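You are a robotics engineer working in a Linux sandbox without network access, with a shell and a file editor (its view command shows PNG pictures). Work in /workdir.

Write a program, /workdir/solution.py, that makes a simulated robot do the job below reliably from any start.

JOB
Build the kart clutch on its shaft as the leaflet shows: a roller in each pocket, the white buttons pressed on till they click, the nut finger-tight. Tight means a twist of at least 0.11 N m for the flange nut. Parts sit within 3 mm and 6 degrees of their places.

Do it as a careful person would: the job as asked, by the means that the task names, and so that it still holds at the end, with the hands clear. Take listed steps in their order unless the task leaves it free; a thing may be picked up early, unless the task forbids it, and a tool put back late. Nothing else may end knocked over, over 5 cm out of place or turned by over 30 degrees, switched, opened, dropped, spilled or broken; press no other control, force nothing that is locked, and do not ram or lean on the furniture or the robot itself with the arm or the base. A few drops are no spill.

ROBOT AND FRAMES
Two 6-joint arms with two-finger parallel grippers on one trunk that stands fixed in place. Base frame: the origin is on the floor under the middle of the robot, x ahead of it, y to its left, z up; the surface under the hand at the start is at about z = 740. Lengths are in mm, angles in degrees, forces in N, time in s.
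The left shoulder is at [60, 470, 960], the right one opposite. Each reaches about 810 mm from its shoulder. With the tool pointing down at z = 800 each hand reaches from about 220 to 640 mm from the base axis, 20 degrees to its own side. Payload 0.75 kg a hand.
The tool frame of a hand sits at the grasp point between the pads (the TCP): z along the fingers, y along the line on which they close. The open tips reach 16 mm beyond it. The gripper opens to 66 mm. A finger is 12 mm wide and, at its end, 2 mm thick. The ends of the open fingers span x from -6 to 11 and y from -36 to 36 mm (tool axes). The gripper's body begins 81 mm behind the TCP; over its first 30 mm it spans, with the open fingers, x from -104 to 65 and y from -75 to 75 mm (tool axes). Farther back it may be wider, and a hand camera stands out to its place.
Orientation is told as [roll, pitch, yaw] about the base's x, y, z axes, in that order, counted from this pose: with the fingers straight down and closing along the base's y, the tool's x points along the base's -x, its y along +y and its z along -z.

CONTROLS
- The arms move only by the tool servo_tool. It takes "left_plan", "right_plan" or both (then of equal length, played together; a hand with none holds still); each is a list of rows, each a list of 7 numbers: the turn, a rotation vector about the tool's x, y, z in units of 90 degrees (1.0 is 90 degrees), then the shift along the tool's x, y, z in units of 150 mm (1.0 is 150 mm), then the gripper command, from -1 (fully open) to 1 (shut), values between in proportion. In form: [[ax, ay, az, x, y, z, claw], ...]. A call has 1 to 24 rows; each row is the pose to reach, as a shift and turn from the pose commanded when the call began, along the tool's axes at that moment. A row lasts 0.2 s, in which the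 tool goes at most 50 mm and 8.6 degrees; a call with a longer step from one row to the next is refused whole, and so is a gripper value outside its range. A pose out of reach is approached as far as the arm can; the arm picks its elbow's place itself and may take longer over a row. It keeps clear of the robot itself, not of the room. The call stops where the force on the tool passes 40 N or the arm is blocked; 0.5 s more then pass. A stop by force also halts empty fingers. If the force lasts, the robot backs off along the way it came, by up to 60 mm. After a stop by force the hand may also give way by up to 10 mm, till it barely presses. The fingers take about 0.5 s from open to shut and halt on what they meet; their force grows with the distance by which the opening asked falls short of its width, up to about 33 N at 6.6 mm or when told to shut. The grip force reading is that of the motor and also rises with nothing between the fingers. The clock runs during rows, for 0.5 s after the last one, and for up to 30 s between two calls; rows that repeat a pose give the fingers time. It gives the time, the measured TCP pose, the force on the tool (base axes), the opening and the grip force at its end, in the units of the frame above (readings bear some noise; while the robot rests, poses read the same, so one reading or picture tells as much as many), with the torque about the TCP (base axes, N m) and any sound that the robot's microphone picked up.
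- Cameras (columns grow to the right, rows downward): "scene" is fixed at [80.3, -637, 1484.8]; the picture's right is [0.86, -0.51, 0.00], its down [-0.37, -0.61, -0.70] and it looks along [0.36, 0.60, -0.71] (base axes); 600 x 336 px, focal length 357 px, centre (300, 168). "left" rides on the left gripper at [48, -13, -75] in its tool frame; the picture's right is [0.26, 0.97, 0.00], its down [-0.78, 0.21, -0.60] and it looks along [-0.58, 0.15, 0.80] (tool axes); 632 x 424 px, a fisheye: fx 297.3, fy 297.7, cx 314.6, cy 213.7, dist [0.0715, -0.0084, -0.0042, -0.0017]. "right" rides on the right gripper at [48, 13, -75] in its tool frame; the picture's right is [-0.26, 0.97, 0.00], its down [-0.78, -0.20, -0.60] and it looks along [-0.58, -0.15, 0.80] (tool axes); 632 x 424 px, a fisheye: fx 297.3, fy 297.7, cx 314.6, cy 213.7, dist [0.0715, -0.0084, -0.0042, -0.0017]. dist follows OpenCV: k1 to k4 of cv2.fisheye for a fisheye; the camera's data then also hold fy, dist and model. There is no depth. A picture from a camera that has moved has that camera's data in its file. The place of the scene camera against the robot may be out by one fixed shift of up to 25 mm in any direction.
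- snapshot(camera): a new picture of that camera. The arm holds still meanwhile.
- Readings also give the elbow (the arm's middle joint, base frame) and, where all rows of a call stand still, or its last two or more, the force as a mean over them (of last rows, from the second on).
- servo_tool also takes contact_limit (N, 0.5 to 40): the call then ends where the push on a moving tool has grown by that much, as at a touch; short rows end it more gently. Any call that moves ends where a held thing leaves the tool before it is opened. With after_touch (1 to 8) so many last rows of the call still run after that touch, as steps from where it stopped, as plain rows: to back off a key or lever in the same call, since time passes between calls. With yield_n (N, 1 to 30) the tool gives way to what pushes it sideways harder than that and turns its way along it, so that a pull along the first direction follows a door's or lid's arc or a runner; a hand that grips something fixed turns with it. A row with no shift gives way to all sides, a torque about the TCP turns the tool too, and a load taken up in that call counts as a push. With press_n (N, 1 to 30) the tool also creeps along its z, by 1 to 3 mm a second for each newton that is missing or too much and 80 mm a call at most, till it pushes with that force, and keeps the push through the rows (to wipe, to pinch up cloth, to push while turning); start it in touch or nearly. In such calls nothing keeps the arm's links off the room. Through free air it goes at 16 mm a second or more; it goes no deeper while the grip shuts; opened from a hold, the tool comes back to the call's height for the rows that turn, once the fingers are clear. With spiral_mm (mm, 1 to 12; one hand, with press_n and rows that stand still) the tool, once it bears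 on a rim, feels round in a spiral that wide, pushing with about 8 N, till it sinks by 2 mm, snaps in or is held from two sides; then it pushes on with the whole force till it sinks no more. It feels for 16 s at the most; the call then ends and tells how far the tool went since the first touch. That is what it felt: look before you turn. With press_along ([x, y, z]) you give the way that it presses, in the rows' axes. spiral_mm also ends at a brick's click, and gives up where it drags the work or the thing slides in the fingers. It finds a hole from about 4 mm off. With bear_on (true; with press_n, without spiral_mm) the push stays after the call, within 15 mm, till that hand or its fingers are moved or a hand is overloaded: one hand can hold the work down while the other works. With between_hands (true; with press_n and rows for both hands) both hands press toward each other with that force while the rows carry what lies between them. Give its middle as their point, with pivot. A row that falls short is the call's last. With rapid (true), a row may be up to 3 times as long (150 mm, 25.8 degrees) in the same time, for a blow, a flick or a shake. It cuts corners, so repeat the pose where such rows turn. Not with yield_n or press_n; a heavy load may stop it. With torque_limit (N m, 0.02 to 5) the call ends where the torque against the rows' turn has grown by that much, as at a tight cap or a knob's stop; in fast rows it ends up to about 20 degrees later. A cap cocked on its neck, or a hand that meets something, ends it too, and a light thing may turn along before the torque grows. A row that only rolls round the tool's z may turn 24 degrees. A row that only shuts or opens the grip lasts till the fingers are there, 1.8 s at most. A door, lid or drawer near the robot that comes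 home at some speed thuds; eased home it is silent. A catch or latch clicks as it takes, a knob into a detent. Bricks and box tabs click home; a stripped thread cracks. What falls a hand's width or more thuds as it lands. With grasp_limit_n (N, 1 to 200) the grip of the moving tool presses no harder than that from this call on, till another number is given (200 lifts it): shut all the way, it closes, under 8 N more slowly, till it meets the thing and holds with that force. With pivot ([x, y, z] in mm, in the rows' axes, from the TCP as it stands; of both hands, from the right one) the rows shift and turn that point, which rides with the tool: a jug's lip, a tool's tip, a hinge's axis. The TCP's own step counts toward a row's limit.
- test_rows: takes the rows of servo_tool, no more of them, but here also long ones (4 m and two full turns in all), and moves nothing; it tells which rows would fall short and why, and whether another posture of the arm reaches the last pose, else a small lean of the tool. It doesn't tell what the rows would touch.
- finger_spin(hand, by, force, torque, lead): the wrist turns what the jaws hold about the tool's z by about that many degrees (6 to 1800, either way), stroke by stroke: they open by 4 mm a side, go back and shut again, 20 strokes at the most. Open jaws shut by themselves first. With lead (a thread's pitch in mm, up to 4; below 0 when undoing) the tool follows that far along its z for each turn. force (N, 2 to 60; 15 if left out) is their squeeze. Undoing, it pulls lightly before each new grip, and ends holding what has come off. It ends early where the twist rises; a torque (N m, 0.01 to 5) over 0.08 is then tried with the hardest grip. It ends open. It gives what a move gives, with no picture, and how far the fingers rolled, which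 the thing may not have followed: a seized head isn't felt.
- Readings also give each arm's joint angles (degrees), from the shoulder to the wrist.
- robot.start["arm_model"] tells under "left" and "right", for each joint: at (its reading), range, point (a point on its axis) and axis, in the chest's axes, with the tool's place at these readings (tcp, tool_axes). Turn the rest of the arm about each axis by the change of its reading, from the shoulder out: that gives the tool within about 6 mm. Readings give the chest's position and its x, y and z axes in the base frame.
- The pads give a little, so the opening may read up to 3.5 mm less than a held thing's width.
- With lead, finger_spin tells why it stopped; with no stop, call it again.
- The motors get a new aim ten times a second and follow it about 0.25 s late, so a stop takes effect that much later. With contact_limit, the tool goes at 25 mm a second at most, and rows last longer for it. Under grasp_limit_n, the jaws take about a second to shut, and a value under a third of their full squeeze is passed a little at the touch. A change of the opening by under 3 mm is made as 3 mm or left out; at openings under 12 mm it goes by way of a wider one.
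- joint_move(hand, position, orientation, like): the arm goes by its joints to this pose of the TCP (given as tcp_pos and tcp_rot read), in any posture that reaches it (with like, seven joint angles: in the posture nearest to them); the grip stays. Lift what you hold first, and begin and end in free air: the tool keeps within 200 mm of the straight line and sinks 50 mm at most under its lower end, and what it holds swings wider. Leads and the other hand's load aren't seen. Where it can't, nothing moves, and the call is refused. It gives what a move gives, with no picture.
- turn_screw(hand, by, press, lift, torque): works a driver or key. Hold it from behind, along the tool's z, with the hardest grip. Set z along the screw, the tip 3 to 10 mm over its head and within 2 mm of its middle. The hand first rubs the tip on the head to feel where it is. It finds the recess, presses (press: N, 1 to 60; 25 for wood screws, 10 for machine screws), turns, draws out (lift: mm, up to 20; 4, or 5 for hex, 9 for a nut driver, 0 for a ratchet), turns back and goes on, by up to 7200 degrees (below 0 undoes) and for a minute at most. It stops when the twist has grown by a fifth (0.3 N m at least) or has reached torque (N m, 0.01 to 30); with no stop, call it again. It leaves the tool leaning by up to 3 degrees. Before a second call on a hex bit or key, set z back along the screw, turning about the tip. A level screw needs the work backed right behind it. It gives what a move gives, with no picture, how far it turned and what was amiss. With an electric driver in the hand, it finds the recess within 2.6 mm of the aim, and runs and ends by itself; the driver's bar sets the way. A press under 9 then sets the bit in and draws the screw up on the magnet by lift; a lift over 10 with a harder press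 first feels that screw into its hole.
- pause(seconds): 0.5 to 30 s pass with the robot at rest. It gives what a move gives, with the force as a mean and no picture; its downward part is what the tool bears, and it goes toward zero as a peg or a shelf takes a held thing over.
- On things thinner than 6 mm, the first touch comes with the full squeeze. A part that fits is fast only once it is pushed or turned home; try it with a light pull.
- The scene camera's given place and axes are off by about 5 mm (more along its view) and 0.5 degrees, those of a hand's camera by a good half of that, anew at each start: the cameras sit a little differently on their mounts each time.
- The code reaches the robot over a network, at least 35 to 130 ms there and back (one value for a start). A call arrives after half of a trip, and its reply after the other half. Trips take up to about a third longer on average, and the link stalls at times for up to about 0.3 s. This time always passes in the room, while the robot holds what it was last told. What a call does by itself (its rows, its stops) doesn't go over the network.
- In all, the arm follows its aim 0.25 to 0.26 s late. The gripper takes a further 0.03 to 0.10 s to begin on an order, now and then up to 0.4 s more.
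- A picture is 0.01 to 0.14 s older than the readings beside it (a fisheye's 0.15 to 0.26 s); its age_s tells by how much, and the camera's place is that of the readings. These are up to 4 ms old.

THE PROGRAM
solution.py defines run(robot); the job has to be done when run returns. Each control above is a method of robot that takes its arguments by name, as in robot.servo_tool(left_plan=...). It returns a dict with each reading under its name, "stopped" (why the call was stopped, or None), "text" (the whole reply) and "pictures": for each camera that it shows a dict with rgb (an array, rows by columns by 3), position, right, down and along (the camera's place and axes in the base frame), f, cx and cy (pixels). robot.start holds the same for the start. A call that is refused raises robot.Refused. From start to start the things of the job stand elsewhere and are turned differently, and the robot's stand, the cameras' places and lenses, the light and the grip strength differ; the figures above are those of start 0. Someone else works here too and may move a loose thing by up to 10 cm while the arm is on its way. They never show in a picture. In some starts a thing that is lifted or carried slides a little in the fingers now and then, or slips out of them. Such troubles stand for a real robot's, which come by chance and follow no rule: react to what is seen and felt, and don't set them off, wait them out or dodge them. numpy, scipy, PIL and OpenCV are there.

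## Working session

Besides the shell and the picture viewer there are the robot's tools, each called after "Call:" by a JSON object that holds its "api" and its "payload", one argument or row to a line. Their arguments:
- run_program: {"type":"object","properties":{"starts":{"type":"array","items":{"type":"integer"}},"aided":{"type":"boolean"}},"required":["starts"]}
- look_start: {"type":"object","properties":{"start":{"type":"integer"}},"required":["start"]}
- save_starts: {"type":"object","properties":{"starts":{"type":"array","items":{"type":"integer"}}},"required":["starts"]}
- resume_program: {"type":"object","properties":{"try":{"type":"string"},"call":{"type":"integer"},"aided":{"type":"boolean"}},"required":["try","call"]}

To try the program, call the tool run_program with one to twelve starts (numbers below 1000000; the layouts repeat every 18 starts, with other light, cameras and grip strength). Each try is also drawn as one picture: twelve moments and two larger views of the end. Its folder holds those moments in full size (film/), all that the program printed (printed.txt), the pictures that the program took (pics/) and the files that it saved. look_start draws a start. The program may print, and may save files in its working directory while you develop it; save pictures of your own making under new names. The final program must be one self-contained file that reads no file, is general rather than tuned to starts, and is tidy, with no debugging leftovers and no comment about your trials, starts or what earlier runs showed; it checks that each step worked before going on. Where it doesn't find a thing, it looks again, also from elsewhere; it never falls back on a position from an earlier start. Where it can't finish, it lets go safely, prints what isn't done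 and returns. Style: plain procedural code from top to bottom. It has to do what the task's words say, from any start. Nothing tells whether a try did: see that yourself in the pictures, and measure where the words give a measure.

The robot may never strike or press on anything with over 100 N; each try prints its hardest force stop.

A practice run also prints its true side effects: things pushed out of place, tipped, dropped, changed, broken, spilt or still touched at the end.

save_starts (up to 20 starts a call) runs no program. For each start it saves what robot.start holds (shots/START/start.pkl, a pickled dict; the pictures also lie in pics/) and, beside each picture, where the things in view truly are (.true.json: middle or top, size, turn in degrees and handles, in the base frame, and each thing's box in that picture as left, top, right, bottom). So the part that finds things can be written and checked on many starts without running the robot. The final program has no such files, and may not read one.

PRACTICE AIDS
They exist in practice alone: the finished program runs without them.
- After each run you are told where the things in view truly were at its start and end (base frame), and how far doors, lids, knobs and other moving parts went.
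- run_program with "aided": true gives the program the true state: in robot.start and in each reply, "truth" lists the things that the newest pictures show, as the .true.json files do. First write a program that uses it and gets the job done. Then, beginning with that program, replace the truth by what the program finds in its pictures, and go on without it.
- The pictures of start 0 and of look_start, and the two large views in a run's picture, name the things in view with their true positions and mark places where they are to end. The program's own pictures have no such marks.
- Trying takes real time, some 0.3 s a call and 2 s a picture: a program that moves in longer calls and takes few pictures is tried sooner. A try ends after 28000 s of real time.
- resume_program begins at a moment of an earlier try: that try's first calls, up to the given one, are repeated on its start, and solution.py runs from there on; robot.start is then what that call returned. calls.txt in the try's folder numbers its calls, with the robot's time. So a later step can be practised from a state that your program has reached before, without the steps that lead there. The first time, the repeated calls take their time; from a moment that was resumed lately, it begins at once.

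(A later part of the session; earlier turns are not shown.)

```bash
cd /workdir && cat src/85_pockets.py src/90_run.py
```

```text
# ---------------------------------------------------------------- rollers and buttons

# radius and height on the sliding sheave of a part's middle, and the angles at which there is a place for it
SHEAVE_PLACES = {'roller': (POCKET_RADIUS, 21.0, POCKETS), 'button': (POST_RADIUS, 34.0, POSTS)}
ROLLER_DROP, PIN_LENGTH, IN_GRIP = 3.0, 10.0, 25.0


def sheave():
    """The fitted sliding sheave, or one that stands for it until then."""
    to_come = {'position': WORK['axis'] + STAGES['sliding sheave'][-1] * UP, 'turn': np.eye(3)}
    return (fitted('sliding sheave') + [to_come])[0]


def sheave_place(kind, angle):
    radius, z, _ = SHEAVE_PLACES[kind]
    return sheave()['position'] + sheave()['turn'] @ (radius * heading(angle) + z * UP)


def move_sheave(position, turn):
    """Note a new pose of the sheave and of what sits on it."""
    sheave().update(position=position, turn=turn)
    for thing in fitted('roller') + fitted('button'):
        thing['position'] = sheave_place(thing['kind'], thing['angle'])


def seats_for(kind):
    """The poses in which the next part of a kind may be fitted."""
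    turn = sheave()['turn']
    started = [(thing['position'], thing['turn']) for thing in loose(kind) if thing.get('started')]
    if started:
        return started
    if kind in STAGES:
        yaws = range(0, 360, 120 if kind == 'ramp plate' else 15)
        return [(WORK['axis'] + STAGES[kind][-1] * UP, turn @ rot_z(yaw)) for yaw in yaws]
    angles = [angle for angle in SHEAVE_PLACES[kind][2] if all(angle != thing['angle'] for thing in fitted(kind))]
    if kind == 'roller':
        return [(sheave_place(kind, angle) + ROLLER_DROP * UP, turn @ lying(angle + side) @ rot_z(roll))
                for angle in angles for side in (90, -90) for roll in range(0, 360, 10)]
    return [(sheave_place(kind, angle), rot_z(yaw)) for angle in angles for yaw in range(0, 360, 10)]


def sight_sheave(view, angle):
    """Measure the sheave, which may have turned by up to this angle."""
    seat = WORK['axis'] + STAGES['sliding sheave'][-1] * UP
    position, turn, support = fit_pose([view], 'sliding sheave', seat, sheave()['turn'], 3.5 * LEVEL, [angle * UP], 0.02)
    dbg('sheave', position - seat, rotvec(turn @ sheave()['turn'].T)[2], support)
    if support > 0.3:
        move_sheave(position, turn)


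def in_pocket(view, angle, expected):
    """Whether a picture shows a roller lying in the pocket at this angle."""
    place, turn = sheave_place('roller', angle), sheave()['turn'] @ lying(angle + 90)
    if likeness(view, 'roller', place, turn) < (0.15 if expected else 0.4):
        return False
    position = fit_pose([view], 'roller', place, turn, 8 * LEVEL, [30 * UP], 0.04, True)[0]
    dbg('pocket', angle, (position - place) @ turn, likeness(view, 'roller', place, turn))
    return gap(position, place) < 6


def inspect_sheave(robot):
    """Look down on the sheave, and note how it stands and which pockets hold a roller."""
    expected, full = {thing['angle'] for thing in fitted('roller')}, set()
    for aside in (0, 40, -40):
        view = look_at(robot, nearer_hand(WORK['axis']), sheave()['position'] + [0, aside, 22], 190, 8)
        sight_sheave(view, 50)
        full |= {angle for angle in POCKETS if in_pocket(view, angle, angle in expected)}
        if full >= expected:
            break
    THINGS[:] = [thing for thing in THINGS if thing['kind'] != 'roller' or not thing['fitted']]
    THINGS.extend({'kind': 'roller', 'position': sheave_place('roller', angle), 'turn': lying(0), 'angle': angle,
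                   'fitted': True, 'lost': False} for angle in full)


def hover_over_sheave(robot, hand, seat, rise):
    """Bring the held part over its place on the sheave, and give that place as measured from there."""
    thing = HELD[hand]
    kind = thing['kind']
    thing['angle'] = min(SHEAVE_PLACES[kind][2], key=lambda angle: gap(sheave_place(kind, angle), seat[0]))
    sight_sheave(without_held(hover(robot, hand, seat[0] + rise * UP, seat[1])), 5)
    return sheave_place(kind, thing['angle'])


def lay_roller(robot, hand, seat):
    roller = HELD[hand]
    goal = hover_over_sheave(robot, hand, seat, 17) + ROLLER_DROP * UP
    bring(robot, hand, in_tool(hand), goal + 12 * UP, 0.9, 3)
    if work_down(robot, hand, in_tool(hand), goal, [7], 3.5) > 4.5:
        raise RuntimeError('the roller does not go into its pocket')
    let_go(robot, hand)
    roller['fitted'] = True
    inspect_sheave(robot)
    if all(thing['angle'] != roller['angle'] for thing in fitted('roller')):
        raise RuntimeError('the roller is not in its pocket')


def clicked():
    return any('snap' in sound or 'click' in sound for sound in HEARD)


def press_home(robot, hand, point, most):
    """Push harder and harder, up to a force, until a click is heard; gives how far the point sank."""
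    q, force, start = ARM[hand]['q'], 0.0, -off_by(hand, point, np.zeros(3))
    while not clicked() and ARM[hand]['force'][2] < most and force < most + 30:
        force += np.clip(0.6 * (most + 1.5 - ARM[hand]['force'][2]), 1, 4)
        if not bear_down(robot, hand, point, q, force):
            break
        dbg('press', force, off_by(hand, point, start), ARM[hand]['force'])
    sunk = off_by(hand, point, start)[2]
    bear_down(robot, hand, point, q, 0)
    return sunk


def press_cap(robot, hand, cap, most):
    """Press on a button's cap with the lowest corner of the shut finger tips."""
    set_grip(robot, hand, 0)
    corner = min(FINGER_TIP + [[-5, 0, 0], [5, 0, 0]], key=lambda corner: pose(hand)[1][2] @ corner)
    bring(robot, hand, corner, cap + 9 * UP, 0.8, 2)
    work_down(robot, hand, corner, cap - 2 * UP, [], 10)
    dbg('on cap', off_by(hand, corner, cap), ARM[hand]['force'])
    press_home(robot, hand, corner, most)
    withdraw(robot, hand)


def on_pin(robot, hand, seat):
    """Lower the held button onto its pin; tells whether it went on."""
    goal = hover_over_sheave(robot, hand, seat, 18) + foot_of('button') * UP
    foot = in_tool(hand, foot_of('button') * UP)
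    bring(robot, hand, foot, goal + (PIN_LENGTH + 4) * UP, 0.6, 1.5)
    HEARD.clear()
    left = work_down(robot, hand, foot, goal - 1 * UP, [PIN_LENGTH + 1], 5)
    sight_sheave(without_held(look(robot, hand)), 15)
    dbg('on pin', left, off_by(hand, foot, sheave_place('button', HELD[hand]['angle']) + foot_of('button') * UP))
    return left < 5.5 and gap(held_pose(hand)[0], sheave_place('button', HELD[hand]['angle'])) < 5.5


def seat_button(robot, hand, seat):
    """Put the held button on its pin and press it, in the grip and then from above, until it clicks."""
    button = HELD[hand]
    if not on_pin(robot, hand, seat):
        withdraw(robot, hand)
        if not on_pin(robot, hand, seat):
            raise RuntimeError('the button does not go on its pin')
    if press_home(robot, hand, in_tool(hand, foot_of('button') * UP), IN_GRIP) > 7.5 and not clicked():
        raise RuntimeError('the button has missed its pin')
    let_go(robot, hand)
    button.update(position=sheave_place('button', button['angle']), turn=np.eye(3))
    for most in (36, 42):
        if not clicked():
            press_cap(robot, hand, at_height(button['position'], top_of(button)), most)
    if not clicked():
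        raise RuntimeError('the button does not click')
    button['fitted'] = True
    inspect_sheave(robot)


def ease_of_seats(kind, angle):
    """The cost of the best free seat, were the sheave turned by this angle."""
    position, turn, part = sheave()['position'], sheave()['turn'], resting(loose(kind)[0])
    move_sheave(position, rot_z(angle) @ turn)
    cost = seat_costs(part, final_grips(part), seats_for(kind), height_maps()).min()
    move_sheave(position, turn)
    return cost


def turn_sheave(robot, kind):
    """Turn the sheave by its hub if that brings a free seat into easy reach."""
    now = ease_of_seats(kind, 0)
    if now < 2:
        return
    hub, maps = sheave(), height_maps(sheave())
    grips, poses = final_grips(hub), [(hub['position'], hub['turn'])]
    costs = {angle: twist_costs(grips, poses, angle, maps) + taking_costs(hub, grips, maps)
             for angle in (-90, -60, -30, 30, 60, 90)}
    totals = {angle: min(ease_of_seats(kind, angle), 20) + 0.2 * costs[angle].min() for angle in costs}
    angle = min(totals, key=totals.get)
    dbg('turn sheave', now, totals)
    if totals[angle] > now - 0.5:
        return
    plan = best_plan(costs[angle], grips, poses, 'turn')
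    hand = plan['hand']
    if reach(robot, hand, hub, plan['grip']):
        take(robot, hand, hub, plan['grip'])
        LOAD[hand] = 0.0
        follow(robot, hand, arc(hand, in_tool(hand), held_pose(hand)[0], pose(hand)[1], angle), 0.6, False)
        let_go(robot, hand)
        move_sheave(poses[0][0], rot_z(azimuth(hub['turn'][:, 0])))
    inspect_sheave(robot)


# ---------------------------------------------------------------- the job

ORDER = ['spacer', 'fixed sheave', 'idler', 'sliding sheave', 'roller', 'button', 'ramp plate', 'washer', 'nut']
FITTERS = {'roller': lay_roller, 'button': seat_button, 'nut': screw_on}


def get_bearings(robot):
    """Calibrate the arms and map the bench; tells whether that worked."""
    views = []
    for swing in (0, 7, -6):
        views += survey(robot, swing)
        if calibrate(views) and find_bench(views):
            map_ground()
            find_parts(views)
            return True
    return False


def carry_out(robot, thing, plan):
    """Take a part and bring it to its goal; a tool pose at which that goes wrong is shunned from then on."""
    hand, grip = plan['hand'], plan['grip']
    dbg('==', thing['kind'], hand, plan['cost'], plan['move'], lean_of(thing['turn'] @ grip['turn']), lean_of(plan['goal'][1] @ grip['turn']))
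    if not np.isfinite(plan['cost']):
        thing['lost'] = True
        raise RuntimeError('no grip on the %s is within reach' % thing['kind'])
    WORK['failed'].append((hand, *tool_for(grip, thing['position'], thing['turn'])))
    if reach(robot, hand, thing, grip):
        take(robot, hand, thing, grip)
        WORK['failed'][-1] = (hand, *tool_for(grip, *plan['goal']))
        if plan['move'] == 'fit':
            FITTERS.get(thing['kind'], thread_on)(robot, hand, plan['goal'])
        else:
            put_down(robot, hand, *plan['goal'])
    WORK['failed'].pop()


def advance(robot, kind):
    """Make one move toward fitting the next part of a kind."""
    if not loose(kind) or any(thing['lost'] for thing in THINGS):
        seek(robot, kind)
    if kind in ('fixed sheave', 'sliding sheave'):
        for thing in THINGS:
            if thing['kind'] != kind and not thing['fitted'] and thing.get('shifts', 0) < 6 and in_shadow(thing):
                thing['shifts'] = thing.get('shifts', 0) + 1
                plan = plan_move(thing, seats_for(thing['kind']), detour=True)
                if np.isfinite(plan['cost']):
                    return carry_out(robot, thing, plan)
    if kind in SHEAVE_PLACES:
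        turn_sheave(robot, kind)
    seats = seats_for(kind)
    thing = min(loose(kind), key=lambda thing: (not tumbled(thing), plan_direct(thing, seats)['cost']))
    carry_out(robot, thing, plan_move(thing, seats))


def still_to_fit():
    return [kind for kind in ORDER for _ in range(KINDS[kind][0] - len(fitted(kind)))]


def recover(robot):
    """After a setback: get the hands clear, and see how the open clutch stands."""
    free_hands(robot)
    shafted = [thing for thing in THINGS if on_shaft(thing) and not thing['fitted']]
    for thing in shafted:
        check_on_shaft(robot, nearer_hand(WORK['axis']), thing)
    if fitted('sliding sheave') and not fitted('ramp plate') and not shafted:
        inspect_sheave(robot)


def build(robot):
    """Fit the parts in their order, trying again after setbacks."""
    fewest, setbacks, moves, upset = len(still_to_fit()), 0, 0, False
    while setbacks < 9 and moves < 30:
        try:
            if upset:
                recover(robot)
            upset = False
            if not still_to_fit() or setbacks > 6:
                break
            advance(robot, still_to_fit()[0])
        except (RuntimeError, robot.Refused) as setback:
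            print('setback:', setback)
            dbg('SETBACK', setback)
            setbacks, upset = setbacks + 1, True
        except LookupError as loss:
            print(loss)
            break
        moves += 1
        if len(still_to_fit()) < fewest:
            fewest, setbacks, moves = len(still_to_fit()), 0, 0


def stand_down(robot):
    """Set down whatever a hand still holds, and park both arms."""
    for hand in HANDS:
        if HELD[hand]:
            work_down(robot, hand, in_tool(hand), at_height(held_pose(hand)[0], TABLE), [], np.inf)
            let_go(robot, hand)
        withdraw(robot, hand)
    for hand in HANDS:
        travel(robot, hand, PARK[hand])


def run(robot):
    wake_arms(robot)
    try:
        if get_bearings(robot):
            build(robot)
            stand_down(robot)
    except (RuntimeError, robot.Refused) as setback:
        print('setback:', setback)
    print('not done: ' + ', '.join(still_to_fit()) if still_to_fit() else 'the clutch is built')
```

```bash
cd /workdir && cat src/70_handling.py src/50_motion.py
```

```text
# ---------------------------------------------------------------- getting about

MASS = {'spacer': 0.04, 'fixed sheave': 0.35, 'idler': 0.04, 'sliding sheave': 0.3, 'ramp plate': 0.2}


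def held_pose(hand):
    """Position and axes of the part in a hand."""
    (tip, tool), grip = pose(hand), HELD[hand]['grip']
    turn = tool @ grip['turn'].T
    return tip - turn @ grip['place'], turn


def in_tool(hand, points=np.zeros(3)):
    """Points of the held part in the tool frame."""
    grip = HELD[hand]['grip']
    return (points - grip['place']) @ grip['turn']


def room_at(hand, q, heights):
    """How high the hand and what it holds are over a height map."""
    points = [HAND_BODY, both_fingers(ARM[hand]['width'])]
    points += [in_tool(hand, hull_of(HELD[hand]['kind']))] if HELD[hand] else []
    tip, tool = true_tool(hand, q)
    return room_under(heights, tip + np.vstack(points) @ tool.T)


def raised(hand, q, by):
    """Joint readings with the finger tips straight higher; the tool tilts where the arm is too short."""
    tip, tool = true_tool(hand, q)
    upper = joints_for(hand, tip + by * UP, tool)
    if not strain(upper) < strain(q) + 0.15 or not np.isfinite(strain(upper)):
        upper = nudged(hand, q, FINGER_TIP, by * UP, joints=(0, 1, 2))
    return np.clip(upper, JOINT_LOW, JOINT_HIGH)


def withdraw(robot, hand):
    """Go straight up until the hand and what it holds are over everything near."""
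    heights, path = cv2.dilate(height_maps(HELD[hand])[1], disc(8)), [ARM[hand]['q']]
    while room_at(hand, path[-1], heights) < 8 and len(path) < 16:
        path.append(raised(hand, path[-1], 8))
    follow(robot, hand, path[1:], 0.25, False)


def travel(robot, hand, goal):
    """Go to these joint readings over whatever stands between, and over loose parts wherever they may be."""
    if np.abs(ARM[OTHER[hand]]['q'] - PARK[OTHER[hand]]).max() > 8 and goal is not PARK[hand]:
        travel(robot, OTHER[hand], PARK[OTHER[hand]])
    if ARM[hand]['astray']:
        reset_aim(robot, hand)
    tallest = max([KINDS[kind][2] for kind in KINDS if not fitted(kind)], default=0)
    heights = np.maximum(height_maps(HELD[hand])[1], TABLE + tallest - 6)
    out, back = [ARM[hand]['q']], [goal]
    for _ in range(30):
        rooms = [room_at(hand, q, heights) for q in np.linspace(out[-1], back[-1], 24)]
        if min(rooms) > 14:
            break
        lower = min(out, back, key=lambda path: true_tool(hand, path[-1])[0][2])
        lower = out if rooms[0] <= 14 else back if rooms[-1] <= 14 else lower
        lower.append(raised(hand, lower[-1], 16))
    follow(robot, hand, out[1:] + back[::-1])


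def look_at(robot, hand, target, distance, slant):
    """A picture of a point from this far, about `slant` degrees off the vertical."""
    turns = np.array([tool_turn(facing, lean) for facing in range(0, 360, 15) for lean in range(-20, 55, 10)])
    place = mount(hand)[0]
    ray = unit(FINGER_TIP + [14, 0, 0] - place)
    positions = target - turns @ (place + distance * ray)
    costs = pose_costs(hand, positions, turns, np.full(len(turns), 66), 0, height_maps())
    costs += ((np.degrees(np.arccos(-turns[:, 2] @ ray)) - slant) / 12) ** 2
    costs += np.abs(rough_joints(hand, positions, turns) - ARM[hand]['q']).max(1) / 150
    if not np.isfinite(costs.min()):
        raise RuntimeError('the %s hand has no place to look from' % hand)
    ARM[hand]['claw'] = -1.0
    travel(robot, hand, joints_for(hand, positions[costs.argmin()], turns[costs.argmin()]))
    return look(robot, hand)


def nearer_hand(point):
    return min(HANDS, key=lambda hand: gap(point, SHOULDER[hand]))


def off_by(hand, point, goal):
    tip, tool = pose(hand)
    return goal - tip - tool @ point


def bring(robot, hand, point, goal, level, upright=1.5):
    """Nudge a point of the tool through free air until it is within these distances of a goal."""
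    for k in range(7):
        error = off_by(hand, point, goal)
        if np.hypot(error[0], error[1]) < level + 0.1 * k and abs(error[2]) < upright:
            break
        if k and bearing(hand) > 10:
            raise RuntimeError('the %s hand bears on something' % hand)
        tip, tool = pose(hand)
        if np.linalg.norm(error) > 4:
            q = joints_for(hand, tip + error, tool)
        else:
            q = nudged(hand, ARM[hand]['q'], point, error, joints=(3, 4, 5))
            if abs(true_tool(hand, q)[0][2] - tip[2] - error[2]) > 0.7 * upright:
                q = nudged(hand, ARM[hand]['q'], point, error)
        follow(robot, hand, [q])
    dbg('bring', k, off_by(hand, point, goal))
    if gap(off_by(hand, point, goal), (0, 0)) > 3.5:
        raise RuntimeError('the %s hand is held off its place' % hand)


def slide(robot, hand, point, goal, turn=None):
    """Move a point of the tool slowly along a straight line, the tool keeping near a turn."""
    tool, error = pose(hand)[1], off_by(hand, point, goal)
    turn = tool if turn is None else turn
    if np.linalg.norm(error) < 14 and np.linalg.norm(rotvec(turn @ tool.T)) < 2:
        path = [nudged(hand, ARM[hand]['q'], point, error)]
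    else:
        path = [joints_for(hand, goal - share * error - turn @ point, turn) for share in (0.75, 0.5, 0.25, 0)]
    return follow(robot, hand, path, 0.1, False)


def arc(hand, point, centre, turn, angle):
    """Joint readings that turn the tool about the vertical from a turn on, a point of it staying at a centre."""
    turns = [rot_z(part) @ turn for part in np.linspace(0, angle, int(abs(angle) / 10) + 2)[1:]]
    return np.array([joints_for(hand, centre - turn @ point, turn) for turn in turns])


# ---------------------------------------------------------------- taking and leaving parts

def viewpoint(hand, position, turn, maps):
    """Joint readings a little back from a tool pose, and an opening, with which the camera sees what it would grip."""
    places = np.array([position - back * turn[:, 2] + up * UP for back, up in ((32, 14), (20, 24), (0, 32), (0, 25))])
    for width in (50, 30):
        costs = pose_costs(hand, places, np.array([turn] * 4), np.full(4, width + 6), 0, maps) + [0, 0.5, 1, 3]
        if np.isfinite(costs.min()):
            return joints_for(hand, places[costs.argmin()], turn), width
    return joints_for(hand, places[-1], turn), 30


def tell_ends(view, button, position, turn):
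    """Fit a lying button both ways round, and tell its open end from its cap."""
    ends = sorted([turn, turn @ rot_x(180)], key=lambda turn: (view['eye'] - position) @ turn[:, 2])
    fits = [fit_pose([view], 'button', position, turn, 3 * LEVEL, [15 * UP], tinted=True) for turn in ends]
    fits = [fit_pose([view], 'button', position, turn, 0.6 * LEVEL) for position, turn, _ in fits]
    depth = hole_depth(view, *fits[0][:2])
    dbg('  hole', depth, fits[0][2], fits[1][2])
    trust, button['trust'] = button.get('trust', 0.01), 0.04
    if depth is None or 0.1 < depth < 0.5:
        return max(fits, key=lambda fit: fit[2] + trust * fit[1][:, 2] @ button['turn'][:, 2])
    return fits[int(depth < 0.3)]


def sight(view, thing):
    """Measure a part in a close picture; tells whether it lies as it was thought to."""
    kind, place, stray = thing['kind'], thing['position'], thing.pop('stray', False)
    yaws = {'button': (0, 90, 180, 270), 'roller': (0, 90), 'sliding sheave': (0, 60), 'ramp plate': (0, 60)}
    poses = [(place, rot_z(yaw) @ thing['turn']) for yaw in ([0] if tumbled(thing) else yaws.get(kind, [0]))]
    others = [(position, turn) for position, turn in postures(kind, middle_of(thing), True)
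              if stray and (abs(tilt_of(turn) - tilt_of(thing['turn'])) > 45 or abs(position[2] - place[2]) > 4)]
    fits = [fit_pose([view], kind, position, turn, (16 if is_lying(turn) else 8) * LEVEL,
                     twists_for(kind, turn, 48 if is_lying(turn) else 32), tinted=kind in ROLLING)
            for position, turn in poses + others]
    position, turn, support = fits[np.argmax([fit[2] * (1.1 if k < len(poses) else 1) for k, fit in enumerate(fits)])]
    if support < 0.35 and gap(place, WORK['axis']) < 6:
        position, _, support = fit_pose([view], kind, place, turn, [*4 * LEVEL, 3 * UP], 22 * LEVEL, 0.02)
    dbg('  fits', np.round([100 * fit[2] for fit in fits]))
    if support < (0.15 if kind in ROLLING else 0.3) or likeness(view, kind, position, turn) < 0.05:
        dbg('sight failed', kind, position - place, support, likeness(view, kind, position, turn))
        thing.update(lost=not thing['fitted'])
        WORK['mistaken'] += [] if 'grip' in thing else [place]
        raise RuntimeError('the %s is not where it was' % kind)
    if kind == 'button' and is_lying(turn):
        position, turn, support = tell_ends(view, thing, position, turn)
    shifted, turned = np.linalg.norm(position - place), np.linalg.norm(rotvec(turn @ thing['turn'].T))
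    dbg('sight', kind, position - place, turned, tilt_of(turn), support, likeness(view, kind, position, turn))
    thing.update(position=position, turn=turn)
    return shifted < 6 and turned < 12


def note_grip(view, position, turn):
    """Keep how the part lies in the hand that took this picture."""
    thing = HELD[view['hand']]
    thing['grip'] = dict(thing['grip'], place=(view['tip'] - position) @ turn, turn=turn.T @ view['tool'])


def reach(robot, hand, thing, grip):
    """Bring the open fingers down on a part; tells whether it lay so that this grip could be taken."""
    q, width = viewpoint(hand, *tool_for(grip, thing['position'], thing['turn']), height_maps(thing))
    ARM[hand]['claw'] = 1 - width / 33
    travel(robot, hand, q)
    if not sight(look(robot, hand), thing):
        return False
    position, turn = tool_for(grip, thing['position'], thing['turn'])
    tips = position + turn @ FINGER_TIP
    above = max(top_of(thing) + 6 - tips[2], 10) * UP
    ARM[hand]['claw'] = 1 - (grip['width'] + SLACK + 1) / 33
    follow(robot, hand, [joints_for(hand, position + above, turn)], 0.3)
    bring(robot, hand, FINGER_TIP, tips + above, 1.2, 4)
    for _ in range(3):
        if abs(off_by(hand, FINGER_TIP, tips)[2]) > 0.9:
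            slide(robot, hand, FINGER_TIP, tips)
    dbg('down', off_by(hand, FINGER_TIP, tips), ARM[hand]['force'])
    if off_by(hand, FINGER_TIP, tips)[2] < -4.5:
        raise RuntimeError('the fingers met something over the %s' % thing['kind'])
    return True


def take(robot, hand, thing, grip):
    """Shut the fingers on a part, and measure how it lies in them."""
    width = set_grip(robot, hand, 0)
    dbg('gripped', width)
    if not -5 < width - grip['width'] < 2.5 and (not grip['risk'] or width < 8):
        set_grip(robot, hand, max(width, grip['width']) + SLACK)
        thing['stray'] = gap(thing['position'], WORK['axis']) > 25
        raise RuntimeError('the grip on the %s missed' % thing['kind'])
    view = look(robot, hand)
    across = unit(at_height(view['tool'][:, 1], 0))
    middle = thing['position'] + across * ((view['tip'] + view['tool'] @ FINGER_TIP - thing['position']) @ across)
    position, turn, support = fit_pose([view], thing['kind'], middle, thing['turn'],
                                       [0.7 * across, 4 * np.cross(UP, across)],
                                       twists_for(thing['kind'], thing['turn'], 10), 0.04, thing['kind'] in ROLLING)
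    dbg('in hand', (position - middle) @ np.array([np.cross(across, UP), across, UP]).T, support)
    HELD[hand], LOAD[hand], thing['grip'] = thing, MASS.get(thing['kind'], 0.0), grip
    note_grip(view, position, turn)


def check_grip(view):
    """Measure again how the part lies in the hand; tells whether it has stayed as it was."""
    hand = view['hand']
    (position, turn), (x, y, z), kind = held_pose(hand), view['tool'].T, HELD[hand]['kind']
    doubt = [2 * x, y, 3.5 * z] if kind in ROLLING else [0.7 * x, 0.7 * y]
    fits = [fit_pose([view], kind, position, turn, shifts, twists, 0.03, kind == 'roller')
            for shifts, twists in ((doubt, []), ([7 * x, y, 7 * z], []), ([7 * x, y, 7 * z], [16 * y]))]
    best = np.argmax([fit[2] for fit in fits] / np.array([1, 1.25, 1.6 if kind in ROLLING else 1.35]))
    dbg('regrip', best, (fits[0][0] - position) @ view['tool'], (fits[best][0] - position) @ view['tool'], rotvec(fits[2][1] @ turn.T) @ y, np.round([100 * fit[2] for fit in fits]))
    found = fits[best][2] > (0.15 if kind == 'roller' else 0.3)
    if found:
        note_grip(view, *fits[best][:2])
    if not found or best and kind in ('nut', 'button'):
        raise RuntimeError('the %s has shifted too far in the fingers' % kind)
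    return best == 0


def without_held(view):
    position, turn = held_pose(view['hand'])
    return masked(view, position + hull_of(HELD[view['hand']]['kind']) @ turn.T)


def hover(robot, hand, position, turn):
    """Carry the held part to a pose in the air; gives a picture in which its place in the hand is known."""
    travel(robot, hand, joints_for(hand, *tool_for(HELD[hand]['grip'], position, turn)))
    for _ in range(3):
        view = look(robot, hand)
        if check_grip(view):
            break
        q = joints_for(hand, *tool_for(HELD[hand]['grip'], position, turn))
        if not np.isfinite(strain(q)):
            raise RuntimeError('the %s has turned too far in the fingers' % HELD[hand]['kind'])
        follow(robot, hand, [q], 0.2)
    return view


def feel_round(robot, hand, point, radius):
    """Circle with a light push, so that a part finds its way past the edge it rests on."""
    q = ARM[hand]['q']
    path = [nudged(hand, q, point, radius * heading(angle) - 3 * UP, radius * heading(2 * angle)[1])
            for angle in range(0, 450, 45)]
    follow(robot, hand, path + [nudged(hand, q, point, -3 * UP)], 0.08, False)


def work_down(robot, hand, point, goal, edges, leeway):
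    """Lower a point of the held part past edges at these heights over a goal; gives the height that is left."""
    turn, radii, stalls, lifts = pose(hand)[1], [3, 4, 5, 6], 0, 0
    for _ in range(60):
        left = -off_by(hand, point, goal)[2]
        if left < 1:
            break
        step = np.clip(min([left - edge for edge in edges if edge < left + 3] + [left]) + 2, 5.5, 13)
        slide(robot, hand, point, goal + max(left - step, -2) * UP, turn)
        error = off_by(hand, point, goal)
        dbg('sink', left, step, error, ARM[hand]['force'])
        stalls = stalls + 1 if left + error[2] < 1.5 else 0
        if stalls <= (0 if bearing(hand) > 3.5 else 2) and bearing(hand) < 14:
            continue
        if -error[2] < leeway or not radii:
            break
        stalls = 0
        if lifts < 3 and gap(error, (0, 0)) > 1.6 and any(abs(error[2] + edge) < 2.5 for edge in edges):
            lifts += 1
            slide(robot, hand, point, goal + (6 - error[2]) * UP, turn)
            bring(robot, hand, point, goal + (4 - error[2]) * UP, 0.8, 2)
            continue
        feel_round(robot, hand, point, radii.pop(0))
        dbg('felt', off_by(hand, point, goal), ARM[hand]['force'])
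        if off_by(hand, point, goal)[2] - error[2] > 1.8:
            goal = goal - 0.7 * at_height(off_by(hand, point, goal), 0)
    return -off_by(hand, point, goal)[2]


def let_go(robot, hand):
    thing = HELD[hand]
    rest(robot, hand)
    thing['position'], thing['turn'] = held_pose(hand)
    LOAD[hand], HELD[hand] = 0.0, None
    set_grip(robot, hand, ARM[hand]['width'] + SLACK + 2)
    withdraw(robot, hand)


def put_down(robot, hand, position, turn):
    """Set the held part on the bench."""
    thing = HELD[hand]
    kind, stray = thing['kind'], tumbled(thing)
    travel(robot, hand, joints_for(hand, *tool_for(thing['grip'], position + 18 * UP, turn)))
    work_down(robot, hand, in_tool(hand), position - 0.5 * UP, [], 25)
    dbg('put down', off_by(hand, in_tool(hand), position))
    let_go(robot, hand)
    tilt = min(TILTS.get(kind, [0]), key=lambda tilt: abs(tilt - tilt_of(thing['turn'])))
    yaw = azimuth(thing['turn'][:, 2] if tilt % 180 else thing['turn'][:, 0])
    position, turn = rest_pose(kind, at_height(middle_of(thing), TABLE), rot_z(yaw) @ rot_y(tilt))
    thing.update(position=position, turn=turn, stray=stray)


def free_hands(robot):
    """After a setback: lift both hands clear, and put down what they hold."""
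    for hand in HANDS:
        rest(robot, hand)
        if HELD[hand] and (HELD[hand]['fitted'] or HELD[hand].get('started')):
            let_go(robot, hand)
        withdraw(robot, hand)
        if HELD[hand]:
            thing, maps = HELD[hand], height_maps(HELD[hand])
            stops = bench_stops(thing, (thing if tumbled(thing) else resting(thing))['turn'], maps)
            costs = grip_costs([thing['grip']], stops, 25, maps)[HANDS.index(hand), :, 0]
            put_down(robot, hand, *stops[costs.argmin()])


def without_clutch(views):
    built = WORK['axis'] + np.vstack([circle(52, z)[:, 0] for z in (40, 110)])
    return [masked(view, built) for view in views] if fitted('fixed sheave') else views


def seek(robot, kind):
    """Look for parts that went missing: round where they were, then over the whole bench."""
    places = [thing['position'] for thing in THINGS if thing['lost']]
    THINGS[:] = [thing for thing in THINGS if not thing['lost']]
    for place in places:
        targets = [at_height(place, TABLE) + 50 * heading(angle) for angle in (0, 120, 240)]
        views = [look_at(robot, nearer_hand(place), target, 300, 15) for target in targets]
        find_parts(without_clutch(views), place, stray=True)
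    for swing in (7, -6, 0):
        if loose(kind):
            break
        for hand in HANDS:
            travel(robot, hand, PARK[hand])
        views = without_clutch(survey(robot, swing))
        WORK['mistaken'] = WORK['mistaken'] if swing else []
        THINGS[:] = [thing for thing in THINGS if thing['fitted']]
        find_parts(views, stray=True)
    if not loose(kind):
        raise LookupError('no %s is to be seen' % kind)


# ---------------------------------------------------------------- moving the arms
# Each joint rests short of its aim by a bias, a sag and a friction band. These are
# learnt from the readings and added to the aims.

JOINT_LOW = np.array([-150, -60, 20, -160, 16, -168])
JOINT_HIGH = np.array([150, 69, 160, 160, 122, 168])
LAG_START = np.array([[0, 0, 0.28], [0, -0.11, 0.55], [0, -0.08, 0.5],
                      [0, -0.5, 0.17], [0, -0.6, 0.17], [0, 0, 0.4]])
LAG_LEEWAY = np.array([0.4, 0.8, 1.0, 0.6, 0.8, 0.5])
GIVE = np.array([0.25, 0.25, 0.18, 1.15, 1.4, 1.15])  # degrees for each N m
HELD = {'left': None, 'right': None}
HEARD = []


def take_readings(reply):
    for hand in HANDS:
        ARM[hand].update(q=read_joints(hand, reply), listed=reply[hand + '_joint angles'], width=reply[hand + '_width'],
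                         force=np.array(reply.get(hand + '_mean force', reply[hand + '_contact_force'])))
    HEARD.append(str(reply.get('heard', '')))
    return reply


def pose(hand):
    return true_tool(hand, ARM[hand]['q'])


def bearing(hand):
    """How hard the hand presses down on something, in N."""
    return ARM[hand]['force'][2] + 9.8 * LOAD[hand]


def strain(q):
    """How near joint vectors come to the joints' ends; infinite beyond them."""
    margins = np.minimum(q - JOINT_LOW, JOINT_HIGH - q) / [30, 15, 35, 30, 20, 30]
    return np.where(margins.min(-1) > 0, (np.maximum(1 - margins, 0) ** 2).sum(-1), np.inf)


def lag_terms(hand, q, ways):
    return np.c_[np.ones(6), weight_torque(hand, q), ways]


def aim_for(hand, q, ways=np.zeros(6)):
    """The aim that brings the joints to q when they arrive moving in the given ways."""
    return q + (ARM[hand]['lag'] * lag_terms(hand, q, ways)).sum(1)


def learn_lag(hand, wanted, ways):
    """Kalman step on the lag of each joint that was meant to move."""
    arm = ARM[hand]
    for k, terms in enumerate(lag_terms(hand, wanted, ways)):
        if ways[k]:
            doubt = arm['doubt'][k] + np.diag([0.08, 0, 0.03]) ** 2
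            gain = doubt @ terms / (terms @ doubt @ terms + 0.09 ** 2)
            change = arm['lag'][k] + gain * np.clip(wanted[k] - arm['q'][k], -0.6, 0.6) - LAG_START[k]
            arm['lag'][k] = LAG_START[k] + np.clip(change, -LAG_LEEWAY[k], LAG_LEEWAY[k])
            arm['doubt'][k] = doubt - np.outer(gain, terms @ doubt)


def reset_aim(robot, hand):
    """Give the arm an absolute aim where it stands, since a stop leaves its aim in doubt."""
    aim = aim_for(hand, ARM[hand]['q'])
    tip, tool = forward(hand, aim)
    angles = Rotation.from_matrix(tool @ TOOL_DOWN.T).as_euler('xyz', degrees=True)
    take_readings(robot.joint_move(hand=hand, position=tip.tolist(), orientation=angles.tolist(),
                                   like=list(ARM[hand]['listed'])))
    ARM[hand].update(aim=aim, astray=False)


def step_size(hand, a, b):
    """The step between two joint vectors as a share of the longest row."""
    (tip_a, tool_a), (tip_b, tool_b) = forward(hand, a), forward(hand, b)
    return max(np.linalg.norm(tip_b - tip_a) / 48, np.linalg.norm(rotvec(tool_a.T @ tool_b)) / 8.3)


def play(robot, hand, aims, **options):
    """Send joint aims as rows; tells whether they all ran as asked."""
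    arm = ARM[hand]
    aims = np.clip(aims, JOINT_LOW - 5, JOINT_HIGH + 0.8)
    rows = []
    for before, aim in zip([arm['aim']] + list(aims), aims):
        rows += list(np.linspace(before, aim, int(step_size(hand, before, aim) * 1.1) + 2)[1:])
    for batch in np.array_split(rows, -(-len(rows) // 24)):
        tip, tool = forward(hand, arm['aim'])
        plan = [[*rotvec(tool.T @ turn) / 90, *tool.T @ (place - tip) / 150, arm['claw']]
                for place, turn in (forward(hand, aim) for aim in batch)]
        reply = take_readings(robot.servo_tool(**{hand + '_plan': plan}, **options))
        arm['aim'] = batch[-1]
        if reply['stopped']:
            arm.update(aim=aim_for(hand, arm['q']), astray=True)
        short = 'out of reach' in reply['text']
        if short:
            reset_aim(robot, hand)
        if HELD[hand] and arm['width'] < 7:
            thing, HELD[hand], LOAD[hand] = HELD[hand], None, 0.0
            thing.update(position=pose(hand)[0], fitted=False, lost=True)
            raise RuntimeError('the %s slipped out of the fingers' % thing['kind'])
        if short or reply['stopped']:
            return False
    return True


def follow(robot, hand, path, pace=0.7, free=True, **options):
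    """Move smoothly through joint readings; `free` says that nothing should be touched on the way."""
    path = np.array([ARM[hand]['q']] + list(path))
    lengths = np.cumsum([0] + [step_size(hand, a, b) + np.abs(b - a).max() / 30 + 1e-6
                               for a, b in zip(path, path[1:])])
    ramp = np.arange(1.0, int(lengths[-1] / pace) + 5)
    speeds = np.minimum(1, np.minimum(ramp / 3, ramp[::-1] / 4))
    marks = lengths[-1] * np.cumsum(speeds) / speeds.sum()
    wanted = np.array([np.interp(marks, lengths, joint) for joint in path.T]).T
    steps = np.diff(wanted, axis=0, prepend=path[:1])
    ways = np.sign(steps) * (np.abs(steps) > 1e-4)
    aims = [aim_for(hand, q, way) for q, way in zip(wanted, ways)]
    done = play(robot, hand, aims + aims[-1:] * 5, **options)
    if free and not done:
        raise RuntimeError('the %s arm was held up on its way' % hand)
    if done and np.isfinite(strain(path[-1])) and bearing(hand) < 8:
        learn_lag(hand, path[-1], ways[-1] if free else ways[-1] * [0, -1 < bearing(hand) < 3, 0, 0, 0, 0])
    return done


def bear_down(robot, hand, point, q, force):
    """Aim so that a point of the tool, resting at these joint readings, pushes straight down."""
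    slopes = jacobian(hand, q + ARM[hand]['offset'])
    levers = np.degrees(slopes[2]) + np.cross(slopes[3:].T, true_tool(hand, q)[1] @ point)[:, 2]
    bends = -force * levers / 1000 * GIVE
    aim = aim_for(hand, q, np.clip(bends / 0.3, -1, 1)) + bends
    return play(robot, hand, np.linspace(ARM[hand]['aim'], aim, 4)[[1, 2, 3, 3, 3, 3]])


def rest(robot, hand, rows=2):
    """Let the joints sit in the middle of their friction."""
    return play(robot, hand, [aim_for(hand, ARM[hand]['q'])] * rows)


def nudged(hand, q, point, shift, twist=0.0, joints=(1, 3, 4, 5)):
    """Joint readings that shift a point of the tool and twist it about the vertical, by these joints."""
    joints, q = list(joints), q.copy()
    tip, start = true_tool(hand, q)
    goal = tip + start @ point + shift
    weights = np.array([1, 1, 1 if 1 in joints else 0.02, 1])
    for _ in range(3):
        tip, tool = true_tool(hand, q)
        slopes = jacobian(hand, q + ARM[hand]['offset'])
        slopes[:3] += np.radians(np.cross(slopes[3:].T, tool @ point).T)
        slopes = slopes[[0, 1, 2, 5]][:, joints] * weights[:, None]
        error = np.r_[goal - tip - tool @ point, twist - rotvec(tool @ start.T)[2]] * weights
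        q[joints] += np.linalg.solve(slopes.T @ slopes + 0.01 * np.eye(len(joints)), slopes.T @ error)
    return q


def set_grip(robot, hand, width):
    """Open the fingers to a width, or shut them with 0."""
    ARM[hand]['claw'] = float(np.clip(1 - width / 33, -1, 1))
    rest(robot, hand, 5)
    return ARM[hand]['width']


def wake_arms(robot):
    take_readings(robot.start)
    for hand in HANDS:
        learn_lens(hand, robot.start)
        spread = np.abs(LAG_START) * 0.25 + [0.1, 0, 0]
        ARM[hand].update(claw=-1.0, lag=LAG_START.copy(), doubt=np.array([np.diag(s ** 2) for s in spread]))
    for hand in HANDS:
        reset_aim(robot, hand)
```

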